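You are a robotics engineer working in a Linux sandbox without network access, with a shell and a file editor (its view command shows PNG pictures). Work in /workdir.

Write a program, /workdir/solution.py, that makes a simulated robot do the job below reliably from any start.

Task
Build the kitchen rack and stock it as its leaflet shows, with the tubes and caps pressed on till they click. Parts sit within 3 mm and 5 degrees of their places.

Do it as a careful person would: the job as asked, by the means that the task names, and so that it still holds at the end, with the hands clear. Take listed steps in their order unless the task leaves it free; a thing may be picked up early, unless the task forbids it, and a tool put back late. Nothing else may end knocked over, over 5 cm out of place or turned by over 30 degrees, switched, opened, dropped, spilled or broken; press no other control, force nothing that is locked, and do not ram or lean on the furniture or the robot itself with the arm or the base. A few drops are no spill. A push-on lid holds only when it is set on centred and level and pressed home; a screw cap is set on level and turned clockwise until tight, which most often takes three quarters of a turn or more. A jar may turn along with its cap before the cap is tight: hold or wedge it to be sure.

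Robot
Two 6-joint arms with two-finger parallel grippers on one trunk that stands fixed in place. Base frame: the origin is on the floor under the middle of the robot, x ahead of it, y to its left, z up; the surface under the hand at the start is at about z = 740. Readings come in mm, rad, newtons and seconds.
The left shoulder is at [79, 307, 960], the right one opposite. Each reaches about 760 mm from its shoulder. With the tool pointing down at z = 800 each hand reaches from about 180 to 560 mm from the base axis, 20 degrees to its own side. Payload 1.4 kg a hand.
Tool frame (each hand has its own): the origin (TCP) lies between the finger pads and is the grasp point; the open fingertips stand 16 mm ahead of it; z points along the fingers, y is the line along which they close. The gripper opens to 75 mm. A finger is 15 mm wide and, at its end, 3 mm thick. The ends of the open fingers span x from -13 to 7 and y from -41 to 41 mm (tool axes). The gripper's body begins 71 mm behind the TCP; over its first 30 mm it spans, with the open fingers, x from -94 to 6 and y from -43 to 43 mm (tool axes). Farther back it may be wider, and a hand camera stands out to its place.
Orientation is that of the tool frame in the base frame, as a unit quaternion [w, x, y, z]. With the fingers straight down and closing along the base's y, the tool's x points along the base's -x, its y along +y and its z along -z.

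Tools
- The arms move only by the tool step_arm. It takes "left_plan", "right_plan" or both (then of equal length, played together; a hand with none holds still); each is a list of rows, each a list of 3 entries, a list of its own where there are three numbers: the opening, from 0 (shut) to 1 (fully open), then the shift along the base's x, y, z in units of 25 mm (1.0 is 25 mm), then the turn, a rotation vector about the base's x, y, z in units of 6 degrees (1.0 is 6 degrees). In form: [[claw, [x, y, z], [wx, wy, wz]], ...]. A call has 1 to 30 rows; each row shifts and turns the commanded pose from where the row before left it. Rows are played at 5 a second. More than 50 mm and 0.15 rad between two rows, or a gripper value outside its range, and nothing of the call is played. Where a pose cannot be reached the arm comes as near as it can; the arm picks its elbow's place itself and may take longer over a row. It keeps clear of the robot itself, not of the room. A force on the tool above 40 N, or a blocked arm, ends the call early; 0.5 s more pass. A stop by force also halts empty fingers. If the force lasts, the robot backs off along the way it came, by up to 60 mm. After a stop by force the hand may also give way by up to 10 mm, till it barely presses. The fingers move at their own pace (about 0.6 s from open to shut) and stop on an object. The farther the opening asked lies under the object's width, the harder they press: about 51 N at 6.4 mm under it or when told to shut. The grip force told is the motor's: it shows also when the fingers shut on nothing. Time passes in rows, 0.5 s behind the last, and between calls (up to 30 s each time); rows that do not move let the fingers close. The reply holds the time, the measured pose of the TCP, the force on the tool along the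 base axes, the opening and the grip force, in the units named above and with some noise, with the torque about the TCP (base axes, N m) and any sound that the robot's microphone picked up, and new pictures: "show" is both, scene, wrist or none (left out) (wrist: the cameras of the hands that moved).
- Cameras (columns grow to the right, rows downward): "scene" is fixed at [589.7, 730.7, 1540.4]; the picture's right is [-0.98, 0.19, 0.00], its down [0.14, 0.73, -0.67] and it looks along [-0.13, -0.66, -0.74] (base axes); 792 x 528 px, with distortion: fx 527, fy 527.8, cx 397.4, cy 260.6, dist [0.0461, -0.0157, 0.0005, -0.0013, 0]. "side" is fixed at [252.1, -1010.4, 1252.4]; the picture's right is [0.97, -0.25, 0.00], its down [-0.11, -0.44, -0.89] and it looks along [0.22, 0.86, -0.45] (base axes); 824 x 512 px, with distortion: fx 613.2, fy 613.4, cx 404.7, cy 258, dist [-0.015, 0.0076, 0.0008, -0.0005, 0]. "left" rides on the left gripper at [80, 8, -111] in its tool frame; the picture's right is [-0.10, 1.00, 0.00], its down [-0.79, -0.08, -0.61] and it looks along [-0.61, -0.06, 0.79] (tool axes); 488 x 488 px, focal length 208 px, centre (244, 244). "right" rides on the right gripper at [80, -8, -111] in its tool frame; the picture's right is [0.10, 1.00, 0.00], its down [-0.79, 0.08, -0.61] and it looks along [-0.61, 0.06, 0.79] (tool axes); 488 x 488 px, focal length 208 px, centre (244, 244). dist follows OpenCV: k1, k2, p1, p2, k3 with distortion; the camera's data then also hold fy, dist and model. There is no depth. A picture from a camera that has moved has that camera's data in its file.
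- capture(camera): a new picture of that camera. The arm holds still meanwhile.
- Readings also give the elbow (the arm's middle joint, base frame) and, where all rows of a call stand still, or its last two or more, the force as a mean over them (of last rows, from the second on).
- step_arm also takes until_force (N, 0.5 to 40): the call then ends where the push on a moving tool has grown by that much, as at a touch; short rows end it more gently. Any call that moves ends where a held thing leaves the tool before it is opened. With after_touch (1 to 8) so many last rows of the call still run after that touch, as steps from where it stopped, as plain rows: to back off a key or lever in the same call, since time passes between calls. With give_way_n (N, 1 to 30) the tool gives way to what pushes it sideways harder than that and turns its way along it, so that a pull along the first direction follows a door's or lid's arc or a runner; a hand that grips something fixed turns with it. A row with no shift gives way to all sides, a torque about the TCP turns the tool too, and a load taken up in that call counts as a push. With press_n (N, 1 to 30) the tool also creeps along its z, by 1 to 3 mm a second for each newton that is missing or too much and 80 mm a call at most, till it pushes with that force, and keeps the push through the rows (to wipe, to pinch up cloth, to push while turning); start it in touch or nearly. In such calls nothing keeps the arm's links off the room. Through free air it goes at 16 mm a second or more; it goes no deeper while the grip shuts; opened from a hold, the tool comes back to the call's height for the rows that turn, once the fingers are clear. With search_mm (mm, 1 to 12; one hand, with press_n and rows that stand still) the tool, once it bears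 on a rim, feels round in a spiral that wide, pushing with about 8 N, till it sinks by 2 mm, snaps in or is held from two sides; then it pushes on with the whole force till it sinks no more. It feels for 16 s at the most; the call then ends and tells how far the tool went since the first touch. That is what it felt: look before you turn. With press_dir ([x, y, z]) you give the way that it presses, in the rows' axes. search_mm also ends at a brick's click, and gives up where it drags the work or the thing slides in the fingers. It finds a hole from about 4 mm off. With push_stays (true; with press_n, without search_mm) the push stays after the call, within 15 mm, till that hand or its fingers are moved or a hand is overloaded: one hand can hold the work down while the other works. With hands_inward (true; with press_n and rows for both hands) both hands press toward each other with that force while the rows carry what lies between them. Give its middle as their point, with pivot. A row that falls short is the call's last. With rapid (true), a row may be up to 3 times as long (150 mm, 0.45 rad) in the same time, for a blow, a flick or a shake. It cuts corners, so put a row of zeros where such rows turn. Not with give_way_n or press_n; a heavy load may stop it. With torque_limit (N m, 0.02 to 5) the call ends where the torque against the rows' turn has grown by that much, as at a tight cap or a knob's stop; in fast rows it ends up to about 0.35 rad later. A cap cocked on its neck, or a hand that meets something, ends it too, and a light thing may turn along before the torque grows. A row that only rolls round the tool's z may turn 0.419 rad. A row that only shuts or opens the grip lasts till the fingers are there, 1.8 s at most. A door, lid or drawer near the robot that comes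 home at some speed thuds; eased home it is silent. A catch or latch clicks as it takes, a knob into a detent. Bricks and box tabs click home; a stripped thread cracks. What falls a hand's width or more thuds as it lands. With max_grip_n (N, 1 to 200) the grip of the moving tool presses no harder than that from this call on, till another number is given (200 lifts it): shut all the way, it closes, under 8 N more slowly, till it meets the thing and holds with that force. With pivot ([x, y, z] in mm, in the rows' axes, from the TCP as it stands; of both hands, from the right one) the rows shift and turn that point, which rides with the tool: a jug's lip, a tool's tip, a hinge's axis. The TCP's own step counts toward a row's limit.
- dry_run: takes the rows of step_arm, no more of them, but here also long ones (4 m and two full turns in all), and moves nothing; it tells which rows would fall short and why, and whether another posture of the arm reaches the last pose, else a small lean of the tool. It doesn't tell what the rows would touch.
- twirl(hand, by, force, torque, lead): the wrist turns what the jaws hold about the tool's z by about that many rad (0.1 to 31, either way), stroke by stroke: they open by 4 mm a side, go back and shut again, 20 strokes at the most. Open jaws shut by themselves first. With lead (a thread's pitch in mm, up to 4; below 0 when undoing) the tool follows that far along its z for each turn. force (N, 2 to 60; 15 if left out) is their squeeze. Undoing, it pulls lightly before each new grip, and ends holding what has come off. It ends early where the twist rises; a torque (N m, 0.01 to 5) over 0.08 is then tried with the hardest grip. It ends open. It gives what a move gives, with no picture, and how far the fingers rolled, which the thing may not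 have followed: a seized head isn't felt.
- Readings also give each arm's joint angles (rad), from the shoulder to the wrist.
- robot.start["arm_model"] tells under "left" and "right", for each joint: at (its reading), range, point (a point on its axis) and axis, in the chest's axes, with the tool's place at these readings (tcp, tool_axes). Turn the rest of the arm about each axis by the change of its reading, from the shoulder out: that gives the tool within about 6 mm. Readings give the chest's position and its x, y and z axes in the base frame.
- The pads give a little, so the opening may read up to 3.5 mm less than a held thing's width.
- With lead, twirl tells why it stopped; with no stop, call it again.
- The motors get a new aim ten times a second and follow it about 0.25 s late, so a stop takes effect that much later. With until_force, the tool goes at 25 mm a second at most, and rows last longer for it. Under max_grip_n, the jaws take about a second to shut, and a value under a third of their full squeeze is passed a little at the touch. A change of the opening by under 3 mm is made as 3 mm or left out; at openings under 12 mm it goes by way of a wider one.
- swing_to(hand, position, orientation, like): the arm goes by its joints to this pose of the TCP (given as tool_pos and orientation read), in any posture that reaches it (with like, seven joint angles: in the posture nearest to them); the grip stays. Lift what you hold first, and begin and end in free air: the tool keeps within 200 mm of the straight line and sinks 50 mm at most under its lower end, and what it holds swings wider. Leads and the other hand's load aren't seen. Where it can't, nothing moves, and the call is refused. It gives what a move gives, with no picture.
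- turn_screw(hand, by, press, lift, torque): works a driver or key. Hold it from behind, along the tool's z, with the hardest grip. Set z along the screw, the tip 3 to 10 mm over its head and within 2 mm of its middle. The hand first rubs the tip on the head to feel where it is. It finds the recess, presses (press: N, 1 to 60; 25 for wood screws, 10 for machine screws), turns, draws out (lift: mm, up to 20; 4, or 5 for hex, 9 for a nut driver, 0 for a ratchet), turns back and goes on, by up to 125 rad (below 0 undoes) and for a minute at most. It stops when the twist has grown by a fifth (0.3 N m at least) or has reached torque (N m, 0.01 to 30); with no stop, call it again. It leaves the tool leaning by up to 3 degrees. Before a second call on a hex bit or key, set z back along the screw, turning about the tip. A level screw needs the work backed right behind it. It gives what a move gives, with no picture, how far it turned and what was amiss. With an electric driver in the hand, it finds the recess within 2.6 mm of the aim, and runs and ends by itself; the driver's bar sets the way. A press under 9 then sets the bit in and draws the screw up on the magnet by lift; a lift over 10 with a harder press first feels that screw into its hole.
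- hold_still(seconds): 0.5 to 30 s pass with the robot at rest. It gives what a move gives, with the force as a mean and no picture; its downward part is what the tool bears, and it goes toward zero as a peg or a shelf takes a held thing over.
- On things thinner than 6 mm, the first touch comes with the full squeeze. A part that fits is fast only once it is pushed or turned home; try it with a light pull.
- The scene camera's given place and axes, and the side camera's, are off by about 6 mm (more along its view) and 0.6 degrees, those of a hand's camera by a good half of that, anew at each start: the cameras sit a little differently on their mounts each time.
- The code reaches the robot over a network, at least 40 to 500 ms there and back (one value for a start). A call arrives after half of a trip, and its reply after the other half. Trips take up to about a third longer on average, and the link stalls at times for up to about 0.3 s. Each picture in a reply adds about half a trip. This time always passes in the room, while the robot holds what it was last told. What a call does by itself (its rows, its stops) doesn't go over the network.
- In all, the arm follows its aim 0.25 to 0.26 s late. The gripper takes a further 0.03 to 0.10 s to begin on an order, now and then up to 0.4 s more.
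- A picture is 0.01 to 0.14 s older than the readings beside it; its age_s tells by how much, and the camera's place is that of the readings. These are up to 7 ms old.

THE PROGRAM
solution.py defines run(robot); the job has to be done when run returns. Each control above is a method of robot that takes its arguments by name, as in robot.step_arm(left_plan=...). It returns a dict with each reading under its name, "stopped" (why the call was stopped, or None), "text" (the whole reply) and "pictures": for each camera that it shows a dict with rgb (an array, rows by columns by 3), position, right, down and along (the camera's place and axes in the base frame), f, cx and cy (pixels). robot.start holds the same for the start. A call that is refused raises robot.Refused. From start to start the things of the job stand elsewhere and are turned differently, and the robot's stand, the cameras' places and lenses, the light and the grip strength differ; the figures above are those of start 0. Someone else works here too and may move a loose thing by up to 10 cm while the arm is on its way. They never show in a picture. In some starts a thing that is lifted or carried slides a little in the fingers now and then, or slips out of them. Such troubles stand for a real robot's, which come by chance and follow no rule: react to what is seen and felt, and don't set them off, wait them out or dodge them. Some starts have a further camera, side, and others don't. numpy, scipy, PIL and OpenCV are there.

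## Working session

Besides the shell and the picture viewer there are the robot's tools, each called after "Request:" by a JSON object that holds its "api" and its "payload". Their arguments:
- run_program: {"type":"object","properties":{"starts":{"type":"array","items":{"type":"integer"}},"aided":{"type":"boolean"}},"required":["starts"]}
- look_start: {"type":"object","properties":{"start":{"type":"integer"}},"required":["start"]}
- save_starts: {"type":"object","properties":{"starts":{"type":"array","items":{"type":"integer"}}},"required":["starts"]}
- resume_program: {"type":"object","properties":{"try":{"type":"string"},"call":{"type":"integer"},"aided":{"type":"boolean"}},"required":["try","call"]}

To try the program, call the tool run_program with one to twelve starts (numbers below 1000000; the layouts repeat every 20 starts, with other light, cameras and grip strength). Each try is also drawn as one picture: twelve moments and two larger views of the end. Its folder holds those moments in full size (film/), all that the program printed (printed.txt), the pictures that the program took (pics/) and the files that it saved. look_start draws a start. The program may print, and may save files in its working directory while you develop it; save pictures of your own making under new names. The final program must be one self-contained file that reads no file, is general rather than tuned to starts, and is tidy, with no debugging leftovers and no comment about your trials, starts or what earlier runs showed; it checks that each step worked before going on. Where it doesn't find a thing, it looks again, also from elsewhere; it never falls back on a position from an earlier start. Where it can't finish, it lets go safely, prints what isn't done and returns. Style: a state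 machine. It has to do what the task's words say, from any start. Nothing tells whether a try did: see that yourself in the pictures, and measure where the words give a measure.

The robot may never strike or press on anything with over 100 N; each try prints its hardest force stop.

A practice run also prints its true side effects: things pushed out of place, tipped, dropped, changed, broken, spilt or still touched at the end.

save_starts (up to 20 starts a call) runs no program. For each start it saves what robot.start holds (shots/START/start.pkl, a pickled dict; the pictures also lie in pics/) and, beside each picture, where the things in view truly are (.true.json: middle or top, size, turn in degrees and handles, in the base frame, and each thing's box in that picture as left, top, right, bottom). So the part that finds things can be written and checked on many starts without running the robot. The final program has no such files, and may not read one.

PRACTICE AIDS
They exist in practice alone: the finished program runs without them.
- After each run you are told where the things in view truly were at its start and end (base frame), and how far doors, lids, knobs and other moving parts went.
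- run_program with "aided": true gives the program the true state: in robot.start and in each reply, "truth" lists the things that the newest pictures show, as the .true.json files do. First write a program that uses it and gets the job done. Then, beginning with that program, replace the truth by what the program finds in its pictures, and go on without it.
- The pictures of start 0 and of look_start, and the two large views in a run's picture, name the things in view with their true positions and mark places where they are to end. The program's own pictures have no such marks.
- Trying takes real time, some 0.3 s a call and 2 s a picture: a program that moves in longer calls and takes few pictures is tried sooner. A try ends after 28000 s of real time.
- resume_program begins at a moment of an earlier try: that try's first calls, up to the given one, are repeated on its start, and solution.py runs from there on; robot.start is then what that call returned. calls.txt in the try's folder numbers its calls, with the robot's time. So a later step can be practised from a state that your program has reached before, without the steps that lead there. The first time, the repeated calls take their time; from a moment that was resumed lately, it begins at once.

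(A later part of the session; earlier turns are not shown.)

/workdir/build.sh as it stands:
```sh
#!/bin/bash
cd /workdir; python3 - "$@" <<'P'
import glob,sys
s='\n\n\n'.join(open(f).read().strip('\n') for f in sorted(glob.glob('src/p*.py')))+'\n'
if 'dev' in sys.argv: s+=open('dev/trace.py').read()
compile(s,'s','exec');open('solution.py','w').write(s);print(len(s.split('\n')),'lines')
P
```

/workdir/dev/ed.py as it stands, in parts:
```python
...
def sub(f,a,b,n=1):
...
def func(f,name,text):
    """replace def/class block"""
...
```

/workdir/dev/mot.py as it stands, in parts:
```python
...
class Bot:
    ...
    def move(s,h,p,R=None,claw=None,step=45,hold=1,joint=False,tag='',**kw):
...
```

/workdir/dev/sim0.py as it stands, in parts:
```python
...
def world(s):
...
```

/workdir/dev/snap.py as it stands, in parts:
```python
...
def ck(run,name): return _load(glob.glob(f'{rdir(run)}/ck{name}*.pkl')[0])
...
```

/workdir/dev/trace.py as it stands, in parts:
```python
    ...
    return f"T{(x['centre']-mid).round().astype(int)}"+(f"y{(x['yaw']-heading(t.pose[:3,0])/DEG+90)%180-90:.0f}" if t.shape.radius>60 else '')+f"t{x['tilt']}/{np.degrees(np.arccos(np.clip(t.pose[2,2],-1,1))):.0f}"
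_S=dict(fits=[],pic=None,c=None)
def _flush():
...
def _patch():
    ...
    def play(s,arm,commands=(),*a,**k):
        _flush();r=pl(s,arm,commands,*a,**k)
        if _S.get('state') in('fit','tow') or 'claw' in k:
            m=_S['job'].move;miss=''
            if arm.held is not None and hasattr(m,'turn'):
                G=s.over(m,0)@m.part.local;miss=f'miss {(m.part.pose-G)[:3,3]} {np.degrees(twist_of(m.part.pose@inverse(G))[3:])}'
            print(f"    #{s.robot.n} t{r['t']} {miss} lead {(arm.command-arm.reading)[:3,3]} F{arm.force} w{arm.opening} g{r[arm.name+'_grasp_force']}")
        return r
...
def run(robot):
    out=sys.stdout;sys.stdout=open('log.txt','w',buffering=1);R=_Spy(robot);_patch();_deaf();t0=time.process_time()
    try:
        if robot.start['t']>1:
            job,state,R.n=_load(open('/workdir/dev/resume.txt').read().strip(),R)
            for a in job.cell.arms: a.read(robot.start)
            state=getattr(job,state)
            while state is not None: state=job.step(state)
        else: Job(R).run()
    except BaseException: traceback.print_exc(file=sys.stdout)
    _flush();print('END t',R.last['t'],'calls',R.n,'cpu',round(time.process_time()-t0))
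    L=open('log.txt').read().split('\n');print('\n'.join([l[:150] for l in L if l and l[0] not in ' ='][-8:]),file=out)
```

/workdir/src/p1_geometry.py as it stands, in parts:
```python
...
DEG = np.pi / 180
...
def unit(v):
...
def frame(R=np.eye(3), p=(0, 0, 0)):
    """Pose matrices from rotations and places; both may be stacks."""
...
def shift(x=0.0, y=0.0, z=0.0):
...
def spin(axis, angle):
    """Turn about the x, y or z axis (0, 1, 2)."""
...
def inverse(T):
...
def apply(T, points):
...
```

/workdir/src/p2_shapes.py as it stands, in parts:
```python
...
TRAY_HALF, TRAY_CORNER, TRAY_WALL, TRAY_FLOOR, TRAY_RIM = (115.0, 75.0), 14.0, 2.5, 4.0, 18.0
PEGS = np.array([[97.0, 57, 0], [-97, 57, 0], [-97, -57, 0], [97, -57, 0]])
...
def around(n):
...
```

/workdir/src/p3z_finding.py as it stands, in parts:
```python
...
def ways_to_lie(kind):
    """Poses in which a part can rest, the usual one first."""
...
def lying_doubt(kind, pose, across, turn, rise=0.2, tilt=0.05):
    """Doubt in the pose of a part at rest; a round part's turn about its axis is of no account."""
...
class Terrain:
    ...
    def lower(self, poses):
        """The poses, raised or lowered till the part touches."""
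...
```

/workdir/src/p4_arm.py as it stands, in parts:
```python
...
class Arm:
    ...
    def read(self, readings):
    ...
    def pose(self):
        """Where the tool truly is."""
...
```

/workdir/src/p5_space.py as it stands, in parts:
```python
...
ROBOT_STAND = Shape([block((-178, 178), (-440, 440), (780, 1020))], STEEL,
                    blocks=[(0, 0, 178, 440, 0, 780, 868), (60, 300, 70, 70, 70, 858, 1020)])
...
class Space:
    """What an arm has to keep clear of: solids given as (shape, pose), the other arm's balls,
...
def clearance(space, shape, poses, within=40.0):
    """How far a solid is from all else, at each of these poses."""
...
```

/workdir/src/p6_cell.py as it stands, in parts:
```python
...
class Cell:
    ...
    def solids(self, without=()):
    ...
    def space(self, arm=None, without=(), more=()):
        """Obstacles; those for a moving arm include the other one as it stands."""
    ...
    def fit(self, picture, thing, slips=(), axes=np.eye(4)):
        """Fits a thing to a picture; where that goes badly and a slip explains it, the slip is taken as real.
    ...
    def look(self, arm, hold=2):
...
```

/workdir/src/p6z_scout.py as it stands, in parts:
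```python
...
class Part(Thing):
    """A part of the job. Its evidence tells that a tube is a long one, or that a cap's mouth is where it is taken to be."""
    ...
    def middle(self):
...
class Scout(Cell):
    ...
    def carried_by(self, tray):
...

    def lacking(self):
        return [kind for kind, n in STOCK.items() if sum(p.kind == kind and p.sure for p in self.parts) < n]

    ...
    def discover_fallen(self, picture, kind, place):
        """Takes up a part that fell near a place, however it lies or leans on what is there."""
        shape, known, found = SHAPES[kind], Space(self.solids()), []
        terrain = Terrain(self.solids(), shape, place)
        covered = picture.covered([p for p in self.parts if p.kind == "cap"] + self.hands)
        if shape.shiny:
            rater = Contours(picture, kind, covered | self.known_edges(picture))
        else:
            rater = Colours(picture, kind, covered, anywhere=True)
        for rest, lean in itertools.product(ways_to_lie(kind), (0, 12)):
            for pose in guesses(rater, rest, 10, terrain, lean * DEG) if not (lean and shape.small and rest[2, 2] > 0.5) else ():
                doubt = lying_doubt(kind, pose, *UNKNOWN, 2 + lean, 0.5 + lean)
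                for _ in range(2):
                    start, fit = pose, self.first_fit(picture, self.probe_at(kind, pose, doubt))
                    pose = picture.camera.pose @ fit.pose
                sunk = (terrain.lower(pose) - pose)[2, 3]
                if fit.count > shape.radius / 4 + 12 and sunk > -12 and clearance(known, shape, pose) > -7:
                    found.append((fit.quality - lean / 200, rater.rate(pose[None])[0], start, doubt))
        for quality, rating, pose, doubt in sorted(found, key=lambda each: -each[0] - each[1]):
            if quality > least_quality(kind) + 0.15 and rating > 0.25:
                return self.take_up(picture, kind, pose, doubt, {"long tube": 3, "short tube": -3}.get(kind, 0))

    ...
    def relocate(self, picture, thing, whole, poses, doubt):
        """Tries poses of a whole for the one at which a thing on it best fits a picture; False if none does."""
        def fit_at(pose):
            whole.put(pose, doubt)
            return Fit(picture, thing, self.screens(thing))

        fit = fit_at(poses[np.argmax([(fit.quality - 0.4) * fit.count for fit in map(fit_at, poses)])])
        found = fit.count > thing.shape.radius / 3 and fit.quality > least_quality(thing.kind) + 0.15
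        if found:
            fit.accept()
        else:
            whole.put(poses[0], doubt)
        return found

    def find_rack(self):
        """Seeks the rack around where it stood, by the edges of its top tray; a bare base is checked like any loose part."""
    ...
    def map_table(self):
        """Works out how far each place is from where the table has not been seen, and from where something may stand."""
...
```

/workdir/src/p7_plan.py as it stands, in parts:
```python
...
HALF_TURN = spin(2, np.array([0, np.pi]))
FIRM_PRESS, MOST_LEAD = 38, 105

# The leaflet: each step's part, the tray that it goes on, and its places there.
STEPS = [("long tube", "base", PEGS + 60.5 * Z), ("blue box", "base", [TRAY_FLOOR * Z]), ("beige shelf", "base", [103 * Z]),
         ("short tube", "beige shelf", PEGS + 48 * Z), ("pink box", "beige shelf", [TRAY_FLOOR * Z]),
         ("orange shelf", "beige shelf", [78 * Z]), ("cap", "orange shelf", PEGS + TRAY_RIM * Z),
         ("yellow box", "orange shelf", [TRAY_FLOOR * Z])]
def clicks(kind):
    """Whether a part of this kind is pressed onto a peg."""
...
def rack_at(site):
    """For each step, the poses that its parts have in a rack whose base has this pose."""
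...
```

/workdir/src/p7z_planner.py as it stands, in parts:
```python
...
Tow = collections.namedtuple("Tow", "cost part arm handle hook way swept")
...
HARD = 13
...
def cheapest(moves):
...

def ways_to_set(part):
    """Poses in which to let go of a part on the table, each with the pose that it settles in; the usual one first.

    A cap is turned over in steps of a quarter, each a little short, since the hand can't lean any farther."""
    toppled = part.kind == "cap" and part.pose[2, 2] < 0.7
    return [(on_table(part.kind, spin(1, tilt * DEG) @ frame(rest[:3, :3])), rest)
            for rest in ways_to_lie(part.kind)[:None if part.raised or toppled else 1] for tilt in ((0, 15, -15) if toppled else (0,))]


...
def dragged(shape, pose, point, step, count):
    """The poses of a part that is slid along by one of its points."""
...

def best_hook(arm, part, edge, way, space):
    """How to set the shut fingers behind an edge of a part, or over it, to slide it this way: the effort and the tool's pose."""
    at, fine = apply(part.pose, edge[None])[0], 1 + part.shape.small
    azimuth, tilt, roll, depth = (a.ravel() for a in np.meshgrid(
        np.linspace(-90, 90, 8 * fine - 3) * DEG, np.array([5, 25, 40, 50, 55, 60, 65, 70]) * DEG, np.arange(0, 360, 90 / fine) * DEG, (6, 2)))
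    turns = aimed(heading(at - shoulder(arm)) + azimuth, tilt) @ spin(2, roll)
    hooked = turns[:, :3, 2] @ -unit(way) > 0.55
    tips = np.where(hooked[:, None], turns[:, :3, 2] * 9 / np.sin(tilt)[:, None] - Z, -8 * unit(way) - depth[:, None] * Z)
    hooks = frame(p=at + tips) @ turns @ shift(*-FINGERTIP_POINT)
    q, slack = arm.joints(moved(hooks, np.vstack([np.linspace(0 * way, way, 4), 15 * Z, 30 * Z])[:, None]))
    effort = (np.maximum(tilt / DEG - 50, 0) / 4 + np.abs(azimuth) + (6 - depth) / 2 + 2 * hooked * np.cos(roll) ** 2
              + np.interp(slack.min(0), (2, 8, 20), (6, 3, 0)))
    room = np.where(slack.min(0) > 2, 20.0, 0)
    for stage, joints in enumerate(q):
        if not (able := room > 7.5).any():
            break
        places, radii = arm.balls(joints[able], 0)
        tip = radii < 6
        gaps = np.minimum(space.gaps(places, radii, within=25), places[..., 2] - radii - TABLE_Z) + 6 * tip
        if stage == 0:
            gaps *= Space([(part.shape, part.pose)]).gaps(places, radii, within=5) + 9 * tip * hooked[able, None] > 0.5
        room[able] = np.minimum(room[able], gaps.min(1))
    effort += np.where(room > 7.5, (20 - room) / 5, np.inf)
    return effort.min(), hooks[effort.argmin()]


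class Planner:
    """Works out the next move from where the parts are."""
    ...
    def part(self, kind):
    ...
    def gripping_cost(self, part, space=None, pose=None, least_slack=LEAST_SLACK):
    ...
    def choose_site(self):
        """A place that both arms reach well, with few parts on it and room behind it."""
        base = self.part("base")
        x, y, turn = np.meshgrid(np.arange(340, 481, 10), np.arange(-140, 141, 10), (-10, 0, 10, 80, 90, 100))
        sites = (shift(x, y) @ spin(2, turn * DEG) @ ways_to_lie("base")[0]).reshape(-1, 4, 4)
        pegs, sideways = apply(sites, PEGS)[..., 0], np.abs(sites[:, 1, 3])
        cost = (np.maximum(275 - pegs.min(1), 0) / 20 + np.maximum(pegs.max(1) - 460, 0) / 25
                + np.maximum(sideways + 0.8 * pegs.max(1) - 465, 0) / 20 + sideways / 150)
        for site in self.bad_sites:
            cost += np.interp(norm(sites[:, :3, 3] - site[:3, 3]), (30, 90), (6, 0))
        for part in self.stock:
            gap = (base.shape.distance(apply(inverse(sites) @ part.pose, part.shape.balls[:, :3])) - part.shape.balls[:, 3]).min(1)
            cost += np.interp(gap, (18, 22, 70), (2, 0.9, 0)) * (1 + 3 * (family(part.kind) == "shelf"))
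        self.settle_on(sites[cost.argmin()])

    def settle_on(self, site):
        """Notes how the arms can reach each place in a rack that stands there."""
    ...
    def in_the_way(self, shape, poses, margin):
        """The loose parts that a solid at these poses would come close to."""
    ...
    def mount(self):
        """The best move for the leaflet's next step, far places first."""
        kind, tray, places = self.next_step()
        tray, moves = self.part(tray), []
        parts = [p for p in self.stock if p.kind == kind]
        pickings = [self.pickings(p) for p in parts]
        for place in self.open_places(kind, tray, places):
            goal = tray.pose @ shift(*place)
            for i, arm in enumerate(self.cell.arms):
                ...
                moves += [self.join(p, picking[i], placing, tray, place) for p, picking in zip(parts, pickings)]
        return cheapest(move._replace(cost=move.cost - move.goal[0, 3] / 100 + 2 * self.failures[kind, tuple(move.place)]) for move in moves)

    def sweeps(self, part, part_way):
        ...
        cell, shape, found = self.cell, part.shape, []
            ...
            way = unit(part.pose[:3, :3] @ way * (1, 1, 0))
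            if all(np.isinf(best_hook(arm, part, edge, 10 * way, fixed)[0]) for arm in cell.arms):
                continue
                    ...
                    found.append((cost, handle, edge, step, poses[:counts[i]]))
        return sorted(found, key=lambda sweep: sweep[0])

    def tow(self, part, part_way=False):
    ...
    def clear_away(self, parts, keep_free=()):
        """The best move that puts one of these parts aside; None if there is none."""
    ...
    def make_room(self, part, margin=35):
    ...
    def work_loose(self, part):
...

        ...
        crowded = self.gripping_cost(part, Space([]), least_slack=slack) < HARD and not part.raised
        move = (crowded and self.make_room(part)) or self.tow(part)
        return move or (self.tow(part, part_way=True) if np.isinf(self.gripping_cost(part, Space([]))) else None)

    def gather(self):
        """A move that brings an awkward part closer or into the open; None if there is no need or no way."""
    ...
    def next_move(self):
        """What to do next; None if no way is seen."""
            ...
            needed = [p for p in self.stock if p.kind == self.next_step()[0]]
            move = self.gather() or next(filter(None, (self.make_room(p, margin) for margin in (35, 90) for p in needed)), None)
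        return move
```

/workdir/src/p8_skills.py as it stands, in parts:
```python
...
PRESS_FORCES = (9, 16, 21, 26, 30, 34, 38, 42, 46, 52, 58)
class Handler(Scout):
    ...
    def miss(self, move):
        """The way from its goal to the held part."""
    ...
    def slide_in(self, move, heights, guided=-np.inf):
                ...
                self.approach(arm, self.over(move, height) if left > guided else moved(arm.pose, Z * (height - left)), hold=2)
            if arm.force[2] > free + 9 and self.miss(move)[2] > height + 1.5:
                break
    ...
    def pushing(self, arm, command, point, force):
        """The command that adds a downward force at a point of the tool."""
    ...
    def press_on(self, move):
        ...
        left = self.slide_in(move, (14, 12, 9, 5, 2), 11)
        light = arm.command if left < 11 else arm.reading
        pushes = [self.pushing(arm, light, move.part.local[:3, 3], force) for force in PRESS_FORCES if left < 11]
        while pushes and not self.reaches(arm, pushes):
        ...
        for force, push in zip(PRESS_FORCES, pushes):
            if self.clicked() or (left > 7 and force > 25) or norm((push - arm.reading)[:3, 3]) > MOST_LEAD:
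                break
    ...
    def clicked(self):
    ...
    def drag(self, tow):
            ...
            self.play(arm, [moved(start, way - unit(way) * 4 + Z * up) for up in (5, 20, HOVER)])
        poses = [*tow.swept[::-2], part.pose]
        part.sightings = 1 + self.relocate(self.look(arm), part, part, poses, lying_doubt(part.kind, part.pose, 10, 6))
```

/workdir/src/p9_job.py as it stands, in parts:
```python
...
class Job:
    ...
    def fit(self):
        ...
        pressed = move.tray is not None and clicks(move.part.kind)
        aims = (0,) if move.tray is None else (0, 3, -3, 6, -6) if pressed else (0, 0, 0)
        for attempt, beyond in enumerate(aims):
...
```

View /tmp/v.png

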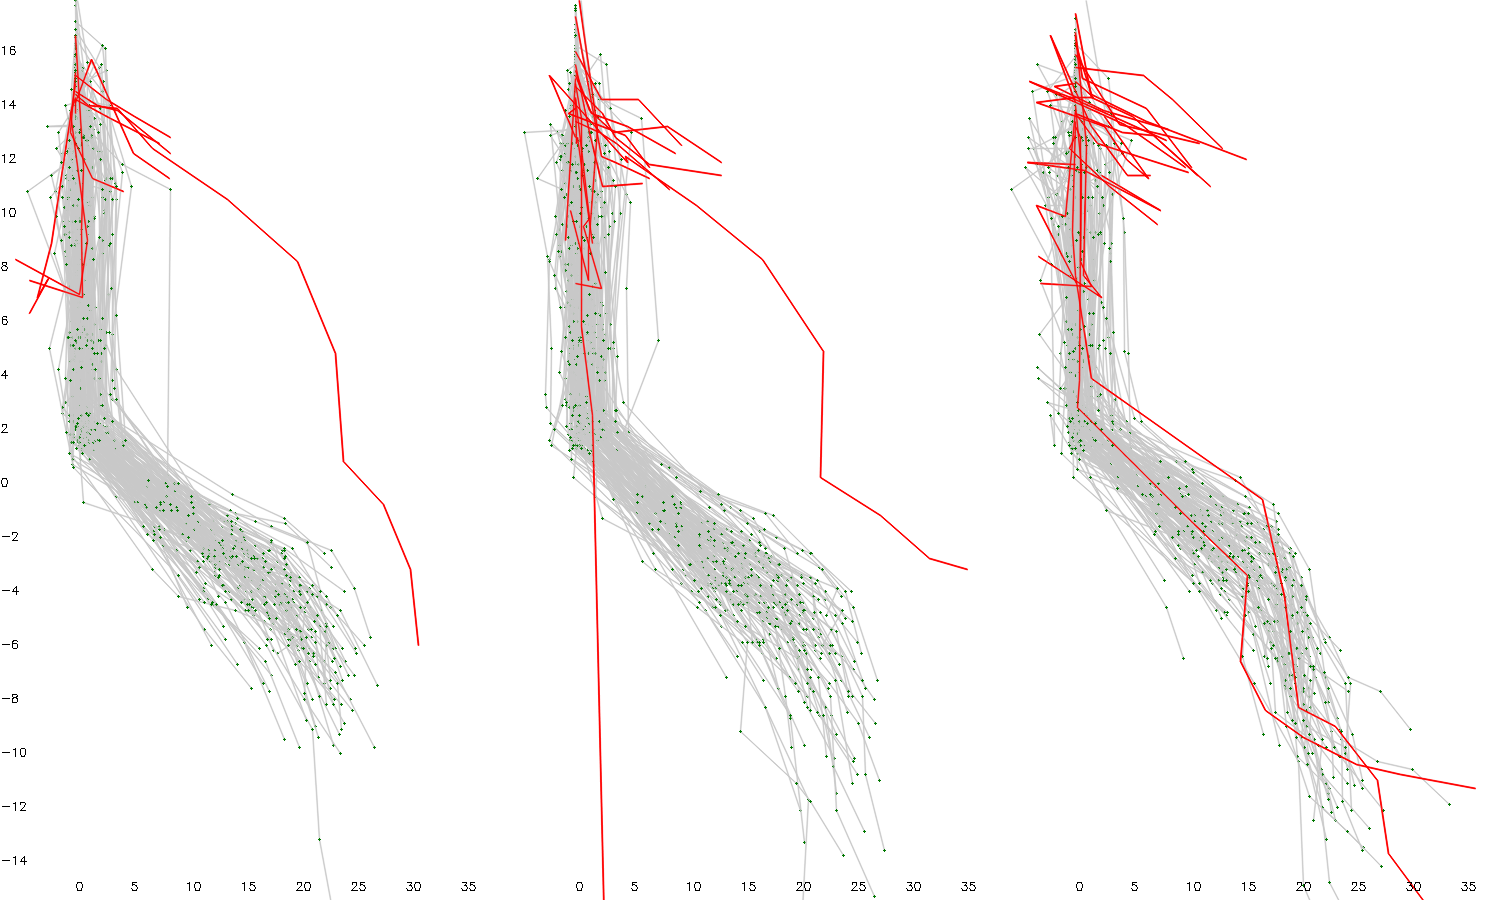

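```bash
cd /workdir/dev; cat > pr3.py <<'E'
exec(open('pr.py').read().split('S=collections')[0])
OK=[]
for r in rows:
    M=np.array(r['M'])
    if not len(M): continue
    z=np.array([float(v) for v in r['z'].split(',')]);a=z[:2]/np.hypot(*z[:2]);b=np.array([-a[1],a[0]])*(1 if r['arm']=='l' else -1)
    if r['looks']==0:
        i=np.argmax(M[:,3]<13.5);OK.append((r['kind']=='cap',M[max(i-1,0),1:3]@a,M[max(i-1,0),1:3]@b,M[i,1:3]@a,M[i,1:3]@b));continue
    # attempts: local minima of z
    out=[];i=0
    while i<len(M):
        while i<len(M) and M[i,3]>15.3: i+=1
        j=i
        while j<len(M) and M[j,3]<=19: j+=1
        if i<len(M):
            A=M[i:j];k=np.argmax(A[:,3]<12.5) if (A[:,3]<12.5).any() else 0
            if A[:,3].min()<14.5: out.append(f"({A[0,1:3]@a:.1f},{A[0,1:3]@b:.1f})>({A[max(k-1,0),1:3]@a:.1f},{A[max(k-1,0),1:3]@b:.1f})z{A[:,3].min():.0f}")
        i=j+1
    print(r['run'],r['n'],r['kind'][:5],r['arm'],'g%d'%r['g'],*out[:5],'' if r['snap'] is not None else 'NOSNAP')
OK=np.array(OK)
for c in 0,1: print('ok',c,OK[OK[:,0]==c,1:].mean(0).round(1),OK[OK[:,0]==c,1:].std(0).round(1))
E
python3 pr3.py 031 032 036 | cut -c1-190
```

```text
031_58 237 long  l g3 (-0.0,-0.4)>(0.5,3.3)z11 (2.9,-2.1)>(4.3,-1.2)z11 (-3.0,-0.3)>(-3.0,-0.3)z-12 
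031_59 294 long  l g15 (0.3,-3.2)>(0.3,-3.2)z13 (3.7,-0.5)>(3.7,-0.5)z13 (-3.2,0.6)>(-2.3,0.6)z-3 
031_59 736 cap l g4 (1.3,-2.9)>(1.3,-2.9)z13 (2.5,-0.2)>(2.5,-0.2)z-1 
031_62 555 cap r g4 (1.6,-0.1)>(2.4,-0.2)z12 (3.6,-0.3)>(3.6,-0.3)z13 (-3.8,0.1)>(-3.8,0.1)z-11 
031_65 781 cap l g7 (0.5,0.0)>(1.3,0.4)z11 (3.1,-1.1)>(5.7,-0.8)z11 (-3.3,0.9)>(-3.3,0.9)z13 (-4.5,-0.5)>(-3.0,-1.9)z-9 
032_61 546 cap r g6 (0.8,0.0)>(2.0,-1.0)z12 (3.5,-0.4)>(4.5,-0.7)z12 (-3.3,0.4)>(-3.3,0.4)z-4 
032_63 821 cap l g7 (-0.0,1.4)>(2.1,0.7)z11 (1.6,-0.2)>(1.6,-0.2)z14 (2.6,-1.6)>(2.6,-1.6)z13 (3.8,-0.0)>(3.8,-0.0)z-7 (-3.0,0.2)>(-2.9,0.6)z-5 
032_67 629 cap r g7 (-0.0,-0.1)>(-0.0,-0.1)z13 (2.8,-1.7)>(2.8,-1.7)z14 (-3.2,1.0)>(-2.6,-0.3)z-8 
032_70 651 short r g13 (0.2,0.1)>(0.2,0.1)z11 (3.3,-0.7)>(3.3,-0.7)z5 (-3.4,0.4)>(-3.4,-0.0)z-8 
032_70 877 cap r g5 (-1.7,-1.5)>(-1.7,-1.5)z-16 (1.8,-0.5)>(1.8,-0.5)z-14 
032_70 1026 cap l g7 (-0.5,0.0)>(3.7,-1.4)z12 (3.4,1.2)>(3.2,-0.2)z11 (-3.7,-1.3)>(-3.8,-1.2)z-5 
032_72 425 short l g15 (1.0,1.0)>(2.4,0.7)z12 (3.0,-0.1)>(5.5,0.3)z12 (-3.7,0.7)>(-0.4,2.4)z-3 
032_72 746 cap l g5 (-1.0,-0.7)>(-0.9,-0.6)z-11 NOSNAP
032_76 403 short r g2 (0.6,0.8)>(0.7,-0.0)z-79 (4.5,1.8)>(3.2,-0.2)z-84 (-2.9,1.6)>(-2.9,1.6)z14 (-2.8,1.1)>(-2.8,1.1)z-74 (5.8,3.7)>(5.8,3.7)z12 NOSNAP
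032_76 632 short r g14 (-0.3,0.8)>(1.5,-0.4)z12 (1.4,3.5)>(1.4,3.5)z12 NOSNAP
036_116 176 long  l g0 (-0.0,-2.8)>(-0.0,-2.8)z13 (2.4,-1.2)>(5.1,-0.1)z12 (-3.5,-1.8)>(-1.0,0.8)z-9 
036_116 240 long  l g0 (0.8,2.3)>(2.9,0.0)z-6 (4.9,-0.4)>(4.9,-0.4)z14 (-3.0,-0.8)>(-3.0,-0.0)z-10 (5.4,1.8)>(6.0,-1.2)z-10 (-7.3,1.2)>(-6.0,-1.1)z-20 NOSNAP
036_116 636 short r g2 (1.3,3.7)>(0.5,-1.8)z-3 (2.4,3.1)>(2.4,3.1)z14 (3.1,0.8)>(3.1,-0.1)z-6 
036_82 721 cap r g6 (3.0,0.4)>(3.0,0.4)z12 (3.5,0.4)>(3.5,0.4)z13 (-2.7,0.4)>(-2.7,0.4)z-3 
036_87 686 cap r g7 (2.4,1.4)>(3.6,0.2)z12 (2.6,1.9)>(8.1,2.1)z-14 
036_92 242 long  r g0 (2.0,0.2)>(3.0,0.3)z12 (3.2,0.3)>(5.2,0.3)z-1 (-3.3,0.9)>(-3.4,0.2)z-17 
036_93 473 short l g2 (-0.6,-0.2)>(2.0,-0.5)z12 (2.9,-0.4)>(5.3,-0.8)z12 (-2.5,-1.8)>(-0.8,-0.6)z3 (6.7,-2.3)>(7.8,-0.7)z12 (-7.1,0.6)>(-3.5,-0.6)z12 NOSNAP
036_93 814 cap l g8 (0.1,0.6)>(4.3,1.0)z12 (3.5,-0.3)>(3.5,-0.3)z14 (3.3,0.5)>(6.4,-0.8)z11 (-3.3,-0.2)>(-3.8,0.1)z-10 
036_97 418 short r g2 (0.2,-1.6)>(0.8,1.7)z12 (3.4,1.4)>(3.4,1.4)z-4 
ok 0 [ 0.1 -0.   0.1  0. ] [0.5 0.9 0.4 0.6]
ok 1 [-0.2  0.1 -0.4 -0.1] [0.8 0.7 0.8 0.6]
```

```bash
cd /workdir/dev; sed -n 255,262p ../runs/036_start116/calls.txt | cut -c1-400; ls ../runs/036_start116 | grep -v '^[sv][0-9]\|^ck'; head -30 fric0.py; sed -n '/^def bearing_down/,/^$/p;/^def link_frames/,/^$/p' ../src/p1_geometry.py
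```

```text
255 588.8 s step_arm
256 590.9 s step_arm
257 592.0 s step_arm
258 593.4 s step_arm
259 594.9 s step_arm
260 596.1 s step_arm
261 597.4 s step_arm
262 599.3 s step_arm
calls.txt
film
film.png
log.txt
pics
printed.txt
solution.py
from snap import *
from snap import _load
for run in sys.argv[1:]:
    D={0:[],1:[]}
    for n in snaps(run)[:230]:
        c,cam,*_=_load(f'{rdir(run)}/s{n:04d}.pkl');a=cam.parent
        if a is None or not hasattr(a,'q'): continue
        lead=joints_for(a.side,a.command)[0]-a.q
        if abs(lead).max()>1e-6: D[a.side>0].append((lead,a.lag,a.q))
    for s,d in D.items():
        if len(d)<15: continue
        lead,lag,q=map(np.array,zip(*d));o=[]
        for j in range(6):
            p,m=lead[lag[:,j]>.95,j]/DEG,lead[lag[:,j]<-.95,j]/DEG
            o.append(f'{np.median(p):.2f}±{np.std(p):.2f}/{np.median(m):.2f}±{np.std(m):.2f}')
        print(run,s,len(d),' '.join(o))
def link_frames(side, q):
    """Frames behind each of the six joints, then the tool's; side is 1 for left, -1 for right."""
    q = np.moveaxis(np.asarray(q, float), -1, 0)
    steps = (shift(60, 300 * side, 960) @ spin(2, -side * q[0]),
             shift(20) @ spin(1, q[1]),
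             shift(z=UPPER_ARM) @ spin(1, q[2] - np.pi / 2),
             shift(FOREARM[0], 0, FOREARM[1]) @ spin(1, q[3] - np.pi / 2),
             shift(z=-WRIST_DROP) @ spin(0, side * (q[4] - np.pi / 2)),
             spin(2, side * q[5]),
             WRIST_TO_TOOL)
    return list(itertools.accumulate(steps, np.matmul))

def bearing_down(side, q, point, force):
    """The joint angles to command, so that the soft joints bear down with a force at a point of the tool."""
    signs, links = (-side, 1, 1, 1, side, side), link_frames(side, q)
    at = links[-1][..., :3, :3] @ point + links[-1][..., :3, 3]
    lift = [s * np.cross(T[..., :3, k], at - T[..., :3, 3])[..., 2] for T, k, s in zip(links, (2, 1, 1, 1, 0, 2), signs)]
    return q - np.stack(lift, -1) * force / JOINT_STIFFNESS
```

```bash
cd /workdir/dev; export OMP_NUM_THREADS=1; python3 fric0.py 036_116 036_87 036_93 036_80 036_82 036_98 2>&1 | grep -v Warn | cut -c1-200
```

```text
036_116 0 102 0.08±0.17/-0.02±0.21 0.35±0.48/-0.01±0.45 0.27±0.57/0.06±0.74 0.02±0.87/-0.78±0.75 0.44±0.75/-0.43±0.41 0.64±0.87/-0.38±0.51
036_116 1 125 0.05±0.21/-0.04±0.21 0.48±0.59/-0.19±0.58 0.00±0.80/-0.29±0.76 0.16±0.98/-0.56±1.01 0.70±0.90/-0.55±0.94 0.27±0.66/-0.38±0.57
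036_87 0 63 -0.02±0.28/-0.04±0.15 0.15±0.53/-0.12±0.67 0.03±0.99/0.09±1.16 0.01±0.70/-0.74±0.66 0.40±0.59/-0.73±0.48 0.18±0.38/-0.31±0.55
036_87 1 97 0.09±0.33/-0.05±0.26 0.39±0.37/0.05±0.60 0.30±0.80/-0.08±0.88 0.17±0.96/-1.04±1.01 0.56±0.44/-0.56±0.60 0.39±0.65/-0.62±0.64
036_93 0 80 0.06±0.27/0.09±0.18 0.14±0.48/0.04±0.61 0.33±0.82/0.00±0.72 0.08±0.78/-0.78±0.75 0.35±0.34/-0.50±0.47 0.60±0.51/-0.40±0.47
036_93 1 110 0.06±0.21/-0.02±0.22 0.38±0.50/-0.08±0.64 0.16±0.96/-0.08±0.74 0.13±0.81/-0.84±1.35 0.39±0.31/-0.70±0.74 0.15±0.82/-0.24±0.97
036_80 0 108 0.05±0.12/0.05±0.18 0.31±0.46/0.04±0.50 0.34±0.58/-0.11±0.81 0.10±0.96/-1.34±0.83 0.22±0.40/-0.42±0.39 0.52±0.62/-0.63±0.68
036_80 1 69 0.01±0.14/-0.09±0.14 0.48±0.45/-0.00±0.41 0.20±0.80/-0.19±0.68 0.12±0.76/-0.65±0.90 0.01±0.47/-0.59±0.37 0.59±0.49/-0.56±0.58
036_82 0 95 0.05±0.22/-0.01±0.26 0.49±0.44/0.10±0.59 0.46±0.65/-0.06±0.80 0.09±0.86/-1.10±0.61 0.38±0.32/-0.52±0.45 0.62±0.65/-0.87±0.62
036_82 1 94 0.05±0.16/-0.07±0.19 0.40±0.27/0.00±0.45 0.14±0.58/0.08±0.68 -0.25±0.87/-1.12±0.89 0.53±0.50/-0.65±0.46 0.43±0.44/-0.28±0.52
036_98 0 70 -0.06±0.20/-0.02±0.16 0.41±0.41/-0.10±0.38 0.14±0.59/0.04±0.76 0.18±0.83/-0.88±0.88 0.23±0.39/-0.58±0.27 0.69±0.64/-0.56±0.38
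036_98 1 80 -0.04±0.24/0.01±0.20 0.27±0.39/-0.13±0.45 0.26±0.70/0.04±0.76 -0.29±0.88/-0.87±0.67 0.38±0.29/-0.47±0.64 0.20±0.41/-0.11±0.47
```

```bash
cd /workdir/dev; export OMP_NUM_THREADS=1; python3 - <<'E'
from ed import *
sub('p7','FIRM_PRESS, MOST_LEAD = 38, 105\n','''FIRM_PRESS, MOST_LEAD = 38, 105
# How far beyond its peg a part is aimed, try by try; a soft wrist draws one that falls short onto the peg.
AIMS = (-1, -3.5, 1.5, -6, 4)
''')
sub('p7z','''        return cheapest(move._replace(cost=move.cost - move.goal[0, 3] / 100 + 2 * self.failures[kind, tuple(move.place)]) for move in moves)''',
'''        return cheapest(move._replace(cost=move.cost - move.goal[0, 3] / 100 + 2 * self.failures[kind, tuple(move.place)],
                                      beyond=AIMS[0] * clicks(kind)) for move in moves)''')
sub('p9','(0, 3, -3, 6, -6) if pressed','AIMS if pressed')
sub('p8','''        light = arm.command if left < 11 else arm.reading
        pushes = [self.pushing(arm, light, move.part.local[:3, 3], force) for force in PRESS_FORCES if left < 11]''',
'''        light = arm.command if left < 7 else arm.reading
        pushes = [self.pushing(arm, light, move.part.local[:3, 3], force) for force in PRESS_FORCES if left < 7]''')
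sub('p8','if self.clicked() or (left > 7 and force > 25) or norm','if self.clicked() or norm')
sub('p8','''            if arm.force[2] > free + 9 and self.miss(move)[2] > height + 1.5:''','''            if self.miss(move)[2] > height + (1.5 if arm.force[2] > free + 9 else 6):''')
sub('p6z','''                sunk = (terrain.lower(pose) - pose)[2, 3]
                if fit.count > shape.radius / 4 + 12 and sunk > -12 and clearance(known, shape, pose) > -7:''',
'''                sunk, gap = (terrain.lower(pose) - pose)[2, 3], clearance(known, shape, pose)
                if fit.count > shape.radius / 4 + 12 and sunk > -12 and -7 < gap < (5 if lean else np.inf):''')
sub('/workdir/dev/trace.py','''        _flush();r=pl(s,arm,commands,*a,**k)
''','''        _flush();c0,q0=arm.command,arm.q;r=pl(s,arm,commands,*a,**k)
        _CALLS.append((s.robot.n,_S.get('state'),arm.side,c0,arm.command,q0,arm.q,arm.force,np.array(r[arm.name+'_torque']),arm.held and arm.held.kind,len(commands),k.get('hold',0),bool(r['stopped']),arm.pose))
''')
sub('/workdir/dev/trace.py',"_S=dict(fits","_CALLS=[]\n_S=dict(fits")
sub('/workdir/dev/trace.py',"    _flush();print('END t'","    pickle.dump(_CALLS,open('joints.pkl','wb'));_flush();print('END t'")
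E
cat > near.py <<'E'
from sim0 import *
def scene(site,upto):
    c=world(0);keep=[]
    poses=rack_at(site);b=part(c,'base')[0];b.local=site;c.parts=[b]
    for kind,tray,places in STEPS:
        for pl in places[:None if kind!=upto else 3]:
            p=Part(c.belief,kind,shift(*pl),np.ones(6),3);p.sightings=3;p.parent=[t for t in c.parts if t.kind==tray][0];c.parts.append(p)
        if kind==upto: break
    c.bare[:]=1;c.map_table();P=Planner(c);P.settle_on(site);return c,P
if __name__=='__main__':
  rng=np.random.default_rng(int(sys.argv[1]))
  for x,y,turn in eval(sys.argv[2]):
    for kind in 'short tube','cap':
        site=shift(x,y)@spin(2,turn*DEG)@ways_to_lie('base')[0];c,P=scene(site,kind);p=Part(c.belief,kind,frame(),np.ones(6),-3 if 'tube' in kind else 3);p.sightings=3;c.parts.append(p);out='';t=time.time();bad=[]
        for i in range(14):
            while 1:
                W=ways_to_lie(kind);p.local=shift(rng.uniform(195,x-40),y+rng.uniform(-170,170))@spin(2,rng.uniform(0,6.3))@W[0 if 'tube' in kind else int(rng.random()<.6)]
                if 0<clearance(Space(c.solids([p])),p.shape,p.pose,80)<60: break
            P.checked.clear();m=P.next_move();out+='-' if m is None else 't' if isinstance(m,Tow) and m.part is p else 'R' if isinstance(m,Tow) else 'g'
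            if m is None: bad.append(tuple(np.int32(p.middle[:2]).tolist()))
        print(x,y,turn,kind,out,bad,f'{time.time()-t:.0f}s',flush=True)
E
(timeout 550 python3 near.py 1 "[(372,90,0),(400,0,0),(360,0,90)]" > /tmp/a.txt 2>&1 & timeout 550 python3 near.py 1 "[(380,-100,90),(400,0,90),(400,100,90)]" > /tmp/b.txt 2>&1; wait); cat /tmp/a.txt /tmp/b.txt | cut -c1-200
```

```text
372 90 0 short tube gtggggg--ggg-g [(200, 99), (203, 138), (224, 137)] 13s
372 90 0 cap gt--t-t-gg-ggg [(242, 17), (209, 135), (241, 54), (229, 36), (207, 96)] 98s
400 0 0 short tube ---gggttggg--g [(225, -36), (245, -35), (254, 48), (220, 3), (214, -47)] 22s
400 0 0 cap ggtgtg-t-gtt-t [(236, -34), (214, 50), (271, -9)] 142s
360 0 90 short tube gg--t--t----t- [(215, -19), (220, -49), (219, -7), (254, 47), (222, -60), (245, -50), (216, 38), (206, -98), (227, -36)] 32s
360 0 90 cap --tg-gg-t-tg-- [(264, 25), (264, -26), (254, -74), (257, -78), (269, -53), (235, 65), (239, 33)] 124s
380 -100 90 short tube ggg-tg-tgggg-g [(235, -105), (280, -181), (256, -43)] 17s
380 -100 90 cap -gttt-ggt-gggt [(240, -109), (239, -44), (249, -142)] 70s
400 0 90 short tube gtggtggttggggg [] 11s
400 0 90 cap t-gtt-ttt-gggt [(275, 19), (271, -9), (265, -45)] 81s
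400 100 90 short tube gg-tgg-gt--g-g [(286, 125), (282, 53), (275, 90), (266, 133), (295, 177)] 26s
400 100 90 cap gtgtggttgggggt [] 47s
```

```bash
cd /workdir/dev; export OMP_NUM_THREADS=1; python3 - <<'E'
from ed import *
sub('p6z','''    def lacking(self):''','''    def whole(self, part):
        """The part with all that it carries."""
        return [part] + [each for p in self.carried_by(part) for each in self.whole(p)]

    def lacking(self):''')
sub('p7z','''def ways_to_set(part):''','''def site_cost(sites):
    """How hard it is for the arms to reach the corners of a rack that stands at these poses."""
    pegs, sideways = apply(sites, PEGS)[..., 0], np.abs(sites[:, 1, 3])
    return (np.maximum(275 - pegs.min(1), 0) / 20 + np.maximum(pegs.max(1) - 460, 0) / 25
            + np.maximum(sideways + 0.8 * pegs.max(1) - 465, 0) / 20 + sideways / 150)


def ways_to_set(part):''')
sub('p7z','''        pegs, sideways = apply(sites, PEGS)[..., 0], np.abs(sites[:, 1, 3])
        cost = (np.maximum(275 - pegs.min(1), 0) / 20 + np.maximum(pegs.max(1) - 460, 0) / 25
                + np.maximum(sideways + 0.8 * pegs.max(1) - 465, 0) / 20 + sideways / 150)
        for site''','''        cost = site_cost(sites)
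        for site''')
sub('p7z','''def best_hook(arm, part, edge, way, space):
    """How to set the shut fingers behind an edge of a part, or over it, to slide it this way: the effort and the tool's pose."""
    at, fine = apply(part.pose, edge[None])[0], 1 + part.shape.small
''','''def best_hook(arm, whole, edge, way, space):
    """How to set the shut fingers behind an edge of a part, or over it, to slide it and its load: the effort and the tool's pose."""
    at, fine = apply(whole[0].pose, edge[None])[0], 1 + whole[0].shape.small
''')
sub('p7z','''        if stage == 0:
            gaps *= Space([(part.shape, part.pose)]).gaps(places, radii, within=5) + 9 * tip * hooked[able, None] > 0.5
''','''        if stage == 0:
            gaps *= Space([(whole[0].shape, whole[0].pose)]).gaps(places, radii, within=5) + 9 * tip * hooked[able, None] > 0.5
        if stage in (0, 4, 5):
            gaps = np.minimum(gaps, Space([(p.shape, p.pose) for p in whole[1:]]).gaps(places, radii, within=25))
''')
sub('p7z','best_hook(arm, part, edge, 10 * way, fixed)','best_hook(arm, [part], edge, 10 * way, fixed)')
func('p7z','tow','''
    def tow(self, part, sweeps, helps=lambda gone, end: True):
        """The best move that slides a part along one of the sweeps that help, or makes room for that; None if there is none."""
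        cell, whole, tows = self.cell, self.cell.whole(part), []
        for cost, handle, edge, step, swept in sorted(sweeps, key=lambda sweep: sweep[0])[:80]:
            blockers = [p for p in self.in_the_way(part.shape, swept, 14) if p is not part and not part.raised
                        and np.diff(clearance(Space([(p.shape, p.pose)]), part.shape, np.r_[[part.pose], swept])).min() < -2]
            if len(tows) < 6 and helps(whole + blockers, swept[-1]):
                for arm in cell.arms:
                    effort, hook = best_hook(arm, whole, edge, step * len(swept), Space(cell.solids(whole + blockers) + [(ROBOT_STAND, frame())]))
                    if np.isfinite(effort):
                        tows.append((Tow(cost + effort + 4 * len(blockers), part, arm, handle, inverse(part.pose) @ hook, step * len(swept), swept), blockers))
        moves = (self.clear_away(blockers, [(part.shape, pose) for pose in tow.swept[::-3]]) if blockers else tow
                 for tow, blockers in sorted(tows, key=lambda each: each[0].cost))
        return next(filter(None, moves), None)

    def shift_rack(self, part):
        """A move that pushes the whole rack away from a part that lies too close to it; None if that would not help."""
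        def frees(gone, end):
            rack = [(p.shape, end @ inverse(base.pose) @ p.pose) for p in cell.whole(base)]
            return self.gripping_cost(part, cell.space(without=[part, *gone], more=rack)) < HARD - 3

        cell, base, sweeps = self.cell, self.cell.rack, []
        for (handle, way), count in itertools.product(enumerate(around(4)), range(4, 22, 3)):
            edge, step = TRAY_RIM * Z - way * (*TRAY_HALF, 0), 10 * unit(base.pose[:3, :3] @ way * (1, 1, 0))
            swept = dragged(base.shape, base.pose, edge, step, count)
            if (cost := site_cost(swept[-1:])[0]) < 6:
                sweeps.append((cost + count / 6 + self.failures[base, handle], handle, edge, step, swept))
        return self.tow(base, sweeps, frees)
''')
sub('p7z','        return sorted(found, key=lambda sweep: sweep[0])\n','        return found\n')
sub('p7z','''        move = (crowded and self.make_room(part)) or self.tow(part)
        return move or (self.tow(part, part_way=True) if np.isinf(self.gripping_cost(part, Space([]))) else None)''',
'''        move = (crowded and self.make_room(part)) or self.tow(
            part, self.sweeps(part, False), lambda gone, end: self.gripping_cost(part, self.cell.space(without=gone), end, 25) < 6)
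        return move or (self.tow(part, self.sweeps(part, True)) if np.isinf(self.gripping_cost(part, Space([]))) else None)''')
sub('p7z','''            move = self.gather() or next(filter(None, (self.make_room(p, margin) for margin in (35, 90) for p in needed)), None)''',
'''            remedies = self.make_room, functools.partial(self.make_room, margin=90), self.shift_rack
            move = self.gather() or next(filter(None, (remedy(p) for remedy in remedies for p in needed)), None)''')
sub('p8','''        poses = [*tow.swept[::-2], part.pose]
        part.sightings = 1 + self.relocate(self.look(arm), part, part, poses, lying_doubt(part.kind, part.pose, 10, 6))''',
'''        found = self.relocate(self.look(arm), part, part, [*tow.swept[::-2], part.pose], lying_doubt(part.kind, part.pose, 10, 6))
        if self.carried_by(part):
            self.find_rack()
        else:
            part.sightings = 1 + found''')
E
grep -n "^def around" -A4 ../src/p1_geometry.py
(timeout 570 python3 near.py 1 "[(372,90,0),(360,0,90)]" > /tmp/a.txt 2>&1 & timeout 570 python3 near.py 1 "[(380,-100,90),(400,0,90),(400,100,90)]" > /tmp/b.txt 2>&1; wait); cat /tmp/a.txt /tmp/b.txt | cut -c1-200
```

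```text
372 90 0 short tube gtggggg--ggg-g [(200, 99), (203, 138), (224, 137)] 17s
372 90 0 cap gt--t-t-gg-ggg [(242, 17), (209, 135), (241, 54), (229, 36), (207, 96)] 107s
360 0 90 short tube ----ggt---g-g- [(218, -36), (233, -35), (239, 48), (242, 1), (250, -43), (210, -94), (243, 99), (214, 3), (209, -47)] 48s
360 0 90 cap -t--g-t-g-t-t- [(268, -71), (254, -19), (250, -62), (257, -25), (265, 51), (215, -3), (248, -49), (243, -28)] 155s
380 -100 90 short tube ggg-tg-tgggg-g [(235, -105), (280, -181), (256, -43)] 23s
380 -100 90 cap -gttt-ggt-gggt [(240, -109), (239, -44), (249, -142)] 74s
400 0 90 short tube gtggtggttggggg [] 10s
400 0 90 cap t-gtt-ttt-gggt [(275, 19), (271, -9), (265, -45)] 84s
400 100 90 short tube gg-tgg-gt--g-g [(286, 125), (282, 53), (275, 90), (266, 133), (295, 177)] 34s
400 100 90 cap gtgtggttgggggt [] 48s
```

```bash
cd /workdir/dev; export OMP_NUM_THREADS=1; grep -n "^def around" -A4 ../src/p*.py; python3 - <<'E'
from snap import *
job,state,n=ck('036_81','0466_choose');c=job.cell;pl=job.plan
t=c.parts[-1];base=c.rack;whole=c.whole(base)
for (handle, way), count in itertools.product(enumerate(around(4)), range(4, 22, 3)):
    edge, step = TRAY_RIM * Z - way * (*TRAY_HALF, 0), 10 * unit(base.pose[:3, :3] @ way * (1, 1, 0))
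    swept = dragged(base.shape, base.pose, edge, step, count);end=swept[-1]
    cost = site_cost(swept[-1:])[0]
    if cost<6:
        bl=[p for p in pl.in_the_way(base.shape, swept, 14) if np.diff(clearance(Space([(p.shape, p.pose)]), base.shape, np.r_[[base.pose], swept])).min() < -2]
        rack = [(p.shape, end @ inverse(base.pose) @ p.pose) for p in whole]
        g=pl.gripping_cost(t, c.space(without=[t,*whole,*bl], more=rack))
        print(way.round(1),count,end[:3,3].round(),round(cost,1),[p.kind for p in bl],round(g,1),[best_hook(a,whole,edge,step*count,Space(c.solids(whole+bl)+[(ROBOT_STAND,frame())]))[0].round(1) for a in c.arms])
E
```

```text
../src/p2_shapes.py:38:def around(n):
../src/p2_shapes.py-39-    a = (np.arange(n) + 0.5) * 2 * np.pi / n
../src/p2_shapes.py-40-    return np.c_[np.cos(a), np.sin(a), np.zeros(n)]
../src/p2_shapes.py-41-
../src/p2_shapes.py-42-
[0.7 0.7 0. ] 4 [402. 118. 743.] 5.2 [] 2.1 [np.float64(inf), np.float64(inf)]
[-0.7  0.7  0. ] 4 [342. 119. 743.] 2.7 ['short tube'] inf [np.float64(inf), np.float64(inf)]
[-0.7  0.7  0. ] 7 [320. 138. 743.] 4.1 ['short tube'] 2.1 [np.float64(inf), np.float64(inf)]
[-0.7  0.7  0. ] 10 [297. 156. 743.] 5.5 ['cap', 'short tube'] 2.0 [np.float64(inf), np.float64(inf)]
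[-0.7 -0.7  0. ] 4 [342.  68. 743.] 2.1 ['cap', 'short tube'] inf [np.float64(inf), np.float64(inf)]
[-0.7 -0.7  0. ] 7 [319.  49. 743.] 3.2 ['cap', 'short tube'] inf [np.float64(inf), np.float64(inf)]
[-0.7 -0.7  0. ] 10 [296.  31. 743.] 4.3 ['cap', 'short tube'] inf [np.float64(inf), np.float64(inf)]
[-0.7 -0.7  0. ] 13 [273.  13. 743.] 5.4 ['cap', 'short tube'] inf [np.float64(inf), np.float64(inf)]
[ 0.7 -0.7  0. ] 4 [402.  67. 743.] 2.2 ['cap'] inf [np.float64(inf), np.float64(inf)]
[ 0.7 -0.7  0. ] 7 [425.  48. 743.] 3.1 ['cap'] 2.3 [np.float64(inf), np.float64(inf)]
[ 0.7 -0.7  0. ] 10 [447.  30. 743.] 4.0 ['yellow box', 'cap'] 2.3 [np.float64(inf), np.float64(inf)]
[ 0.7 -0.7  0. ] 13 [470.  12. 743.] 4.9 ['yellow box', 'cap'] 2.3 [np.float64(inf), np.float64(inf)]
```

```bash
cd /workdir/dev; export OMP_NUM_THREADS=1; python3 - <<'E'
from ed import *
sub('p7z','enumerate(around(4))','enumerate((X, Y, -X, -Y))')
sub('p7z','site_cost(swept[-1:])[0]) < 6:','site_cost(swept[-1:])[0]) < 8:')
E
python3 - <<'E'
from snap import *
job,state,n=ck('036_81','0466_choose');c=job.cell;pl=job.plan
t=c.parts[-1];base=c.rack;whole=c.whole(base)
for (handle, way), count in itertools.product(enumerate((X,Y,-X,-Y)), range(4, 22, 3)):
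    edge, step = TRAY_RIM * Z - way * (*TRAY_HALF, 0), 10 * unit(base.pose[:3, :3] @ way * (1, 1, 0))
    swept = dragged(base.shape, base.pose, edge, step, count);end=swept[-1]
    cost = site_cost(swept[-1:])[0]
    if cost<8:
        bl=[p for p in pl.in_the_way(base.shape, swept, 14) if np.diff(clearance(Space([(p.shape, p.pose)]), base.shape, np.r_[[base.pose], swept])).min() < -2]
        rack = [(p.shape, end @ inverse(base.pose) @ p.pose) for p in whole]
        g=pl.gripping_cost(t, c.space(without=[t,*whole,*bl], more=rack))
        print(way.round(1),count,end[:3,3].round(),round(cost,1),[p.kind for p in bl],round(g,1),[float(best_hook(a,whole,edge,step*count,Space(c.solids(whole+bl)+[(ROBOT_STAND,frame())]))[0].round(1)) for a in c.arms])
m=pl.next_move();print(type(m).__name__,m.part.kind,m.part.place,m.arm.name,m.cost)
E
(timeout 500 python3 near.py 1 "[(372,90,0),(360,0,90)]" > /tmp/a.txt 2>&1 & timeout 500 python3 near.py 1 "[(380,-100,90),(400,0,90),(400,100,90)]" > /tmp/b.txt 2>&1; wait); cat /tmp/a.txt /tmp/b.txt | cut -c1-200
```

```text
[1. 0. 0.] 4 [412.  93. 743.] 4.4 [] 2.3 [inf, inf]
[1. 0. 0.] 7 [442.  92. 743.] 6.8 ['yellow box'] 2.0 [inf, inf]
[0. 1. 0.] 4 [372. 133. 743.] 3.5 [] 2.1 [6.9, 2.0]
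[0. 1. 0.] 7 [373. 163. 743.] 5.2 ['cap'] 2.0 [6.9, 2.0]
[0. 1. 0.] 10 [373. 193. 743.] 6.9 ['cap'] 2.0 [6.9, 2.0]
[-1. -0. -0.] 4 [332.  93. 743.] 2.6 ['short tube'] inf [inf, inf]
[-1. -0. -0.] 7 [302.  94. 743.] 4.1 ['short tube'] inf [inf, inf]
[-1. -0. -0.] 10 [272.  94. 743.] 5.6 ['short tube'] inf [inf, inf]
[-1. -0. -0.] 13 [242.  94. 743.] 7.1 ['short tube'] inf [inf, inf]
[-0. -1. -0.] 4 [372.  53. 743.] 0.8 ['cap', 'short tube'] inf [1.0, inf]
[-0. -1. -0.] 7 [372.  23. 743.] 0.6 ['cap', 'short tube'] inf [1.0, inf]
[-0. -1. -0.] 10 [371.  -7. 743.] 0.5 ['pink box', 'cap', 'short tube'] inf [1.0, inf]
[-0. -1. -0.] 13 [371. -37. 743.] 0.7 ['pink box', 'cap', 'short tube'] inf [1.0, inf]
[-0. -1. -0.] 16 [371. -67. 743.] 0.9 ['pink box', 'cap', 'short tube'] 9.0 [1.0, inf]
[-0. -1. -0.] 19 [371. -97. 743.] 1.4 ['pink box', 'cap', 'short tube'] 8.4 [1.0, inf]
Tow base [372.16  92.97 742.87] right 6.1060618913262426
372 90 0 short tube gtgggggRRgggRg [] 18s
372 90 0 cap gtRRt-tRggRggg [(241, 54)] 109s
360 0 90 short tube RRRRggtRRRgRgR [] 51s
360 0 90 cap RtRRgRtRgRtRtR [] 159s
380 -100 90 short tube gggRtgRtggggRg [] 23s
380 -100 90 cap RgtttRggtRgggt [] 76s
400 0 90 short tube gtggtggttggggg [] 10s
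400 0 90 cap tRgttRtttRgggt [] 86s
400 100 90 short tube ggRtggRgtRRgRg [] 32s
400 100 90 cap gtgtggttgggggt [] 47s
```

```bash
cd /workdir; echo /workdir/runs/036_start81/ck0462_choose.pkl > dev/resume.txt; ./build.sh dev; sed -n 460,464p runs/036_start81/calls.txt
```

```text
2693 lines
460 787.2 s step_arm
461 792.5 s step_arm
462 793.5 s step_arm
463 797.7 s step_arm
464 798.7 s step_arm
```

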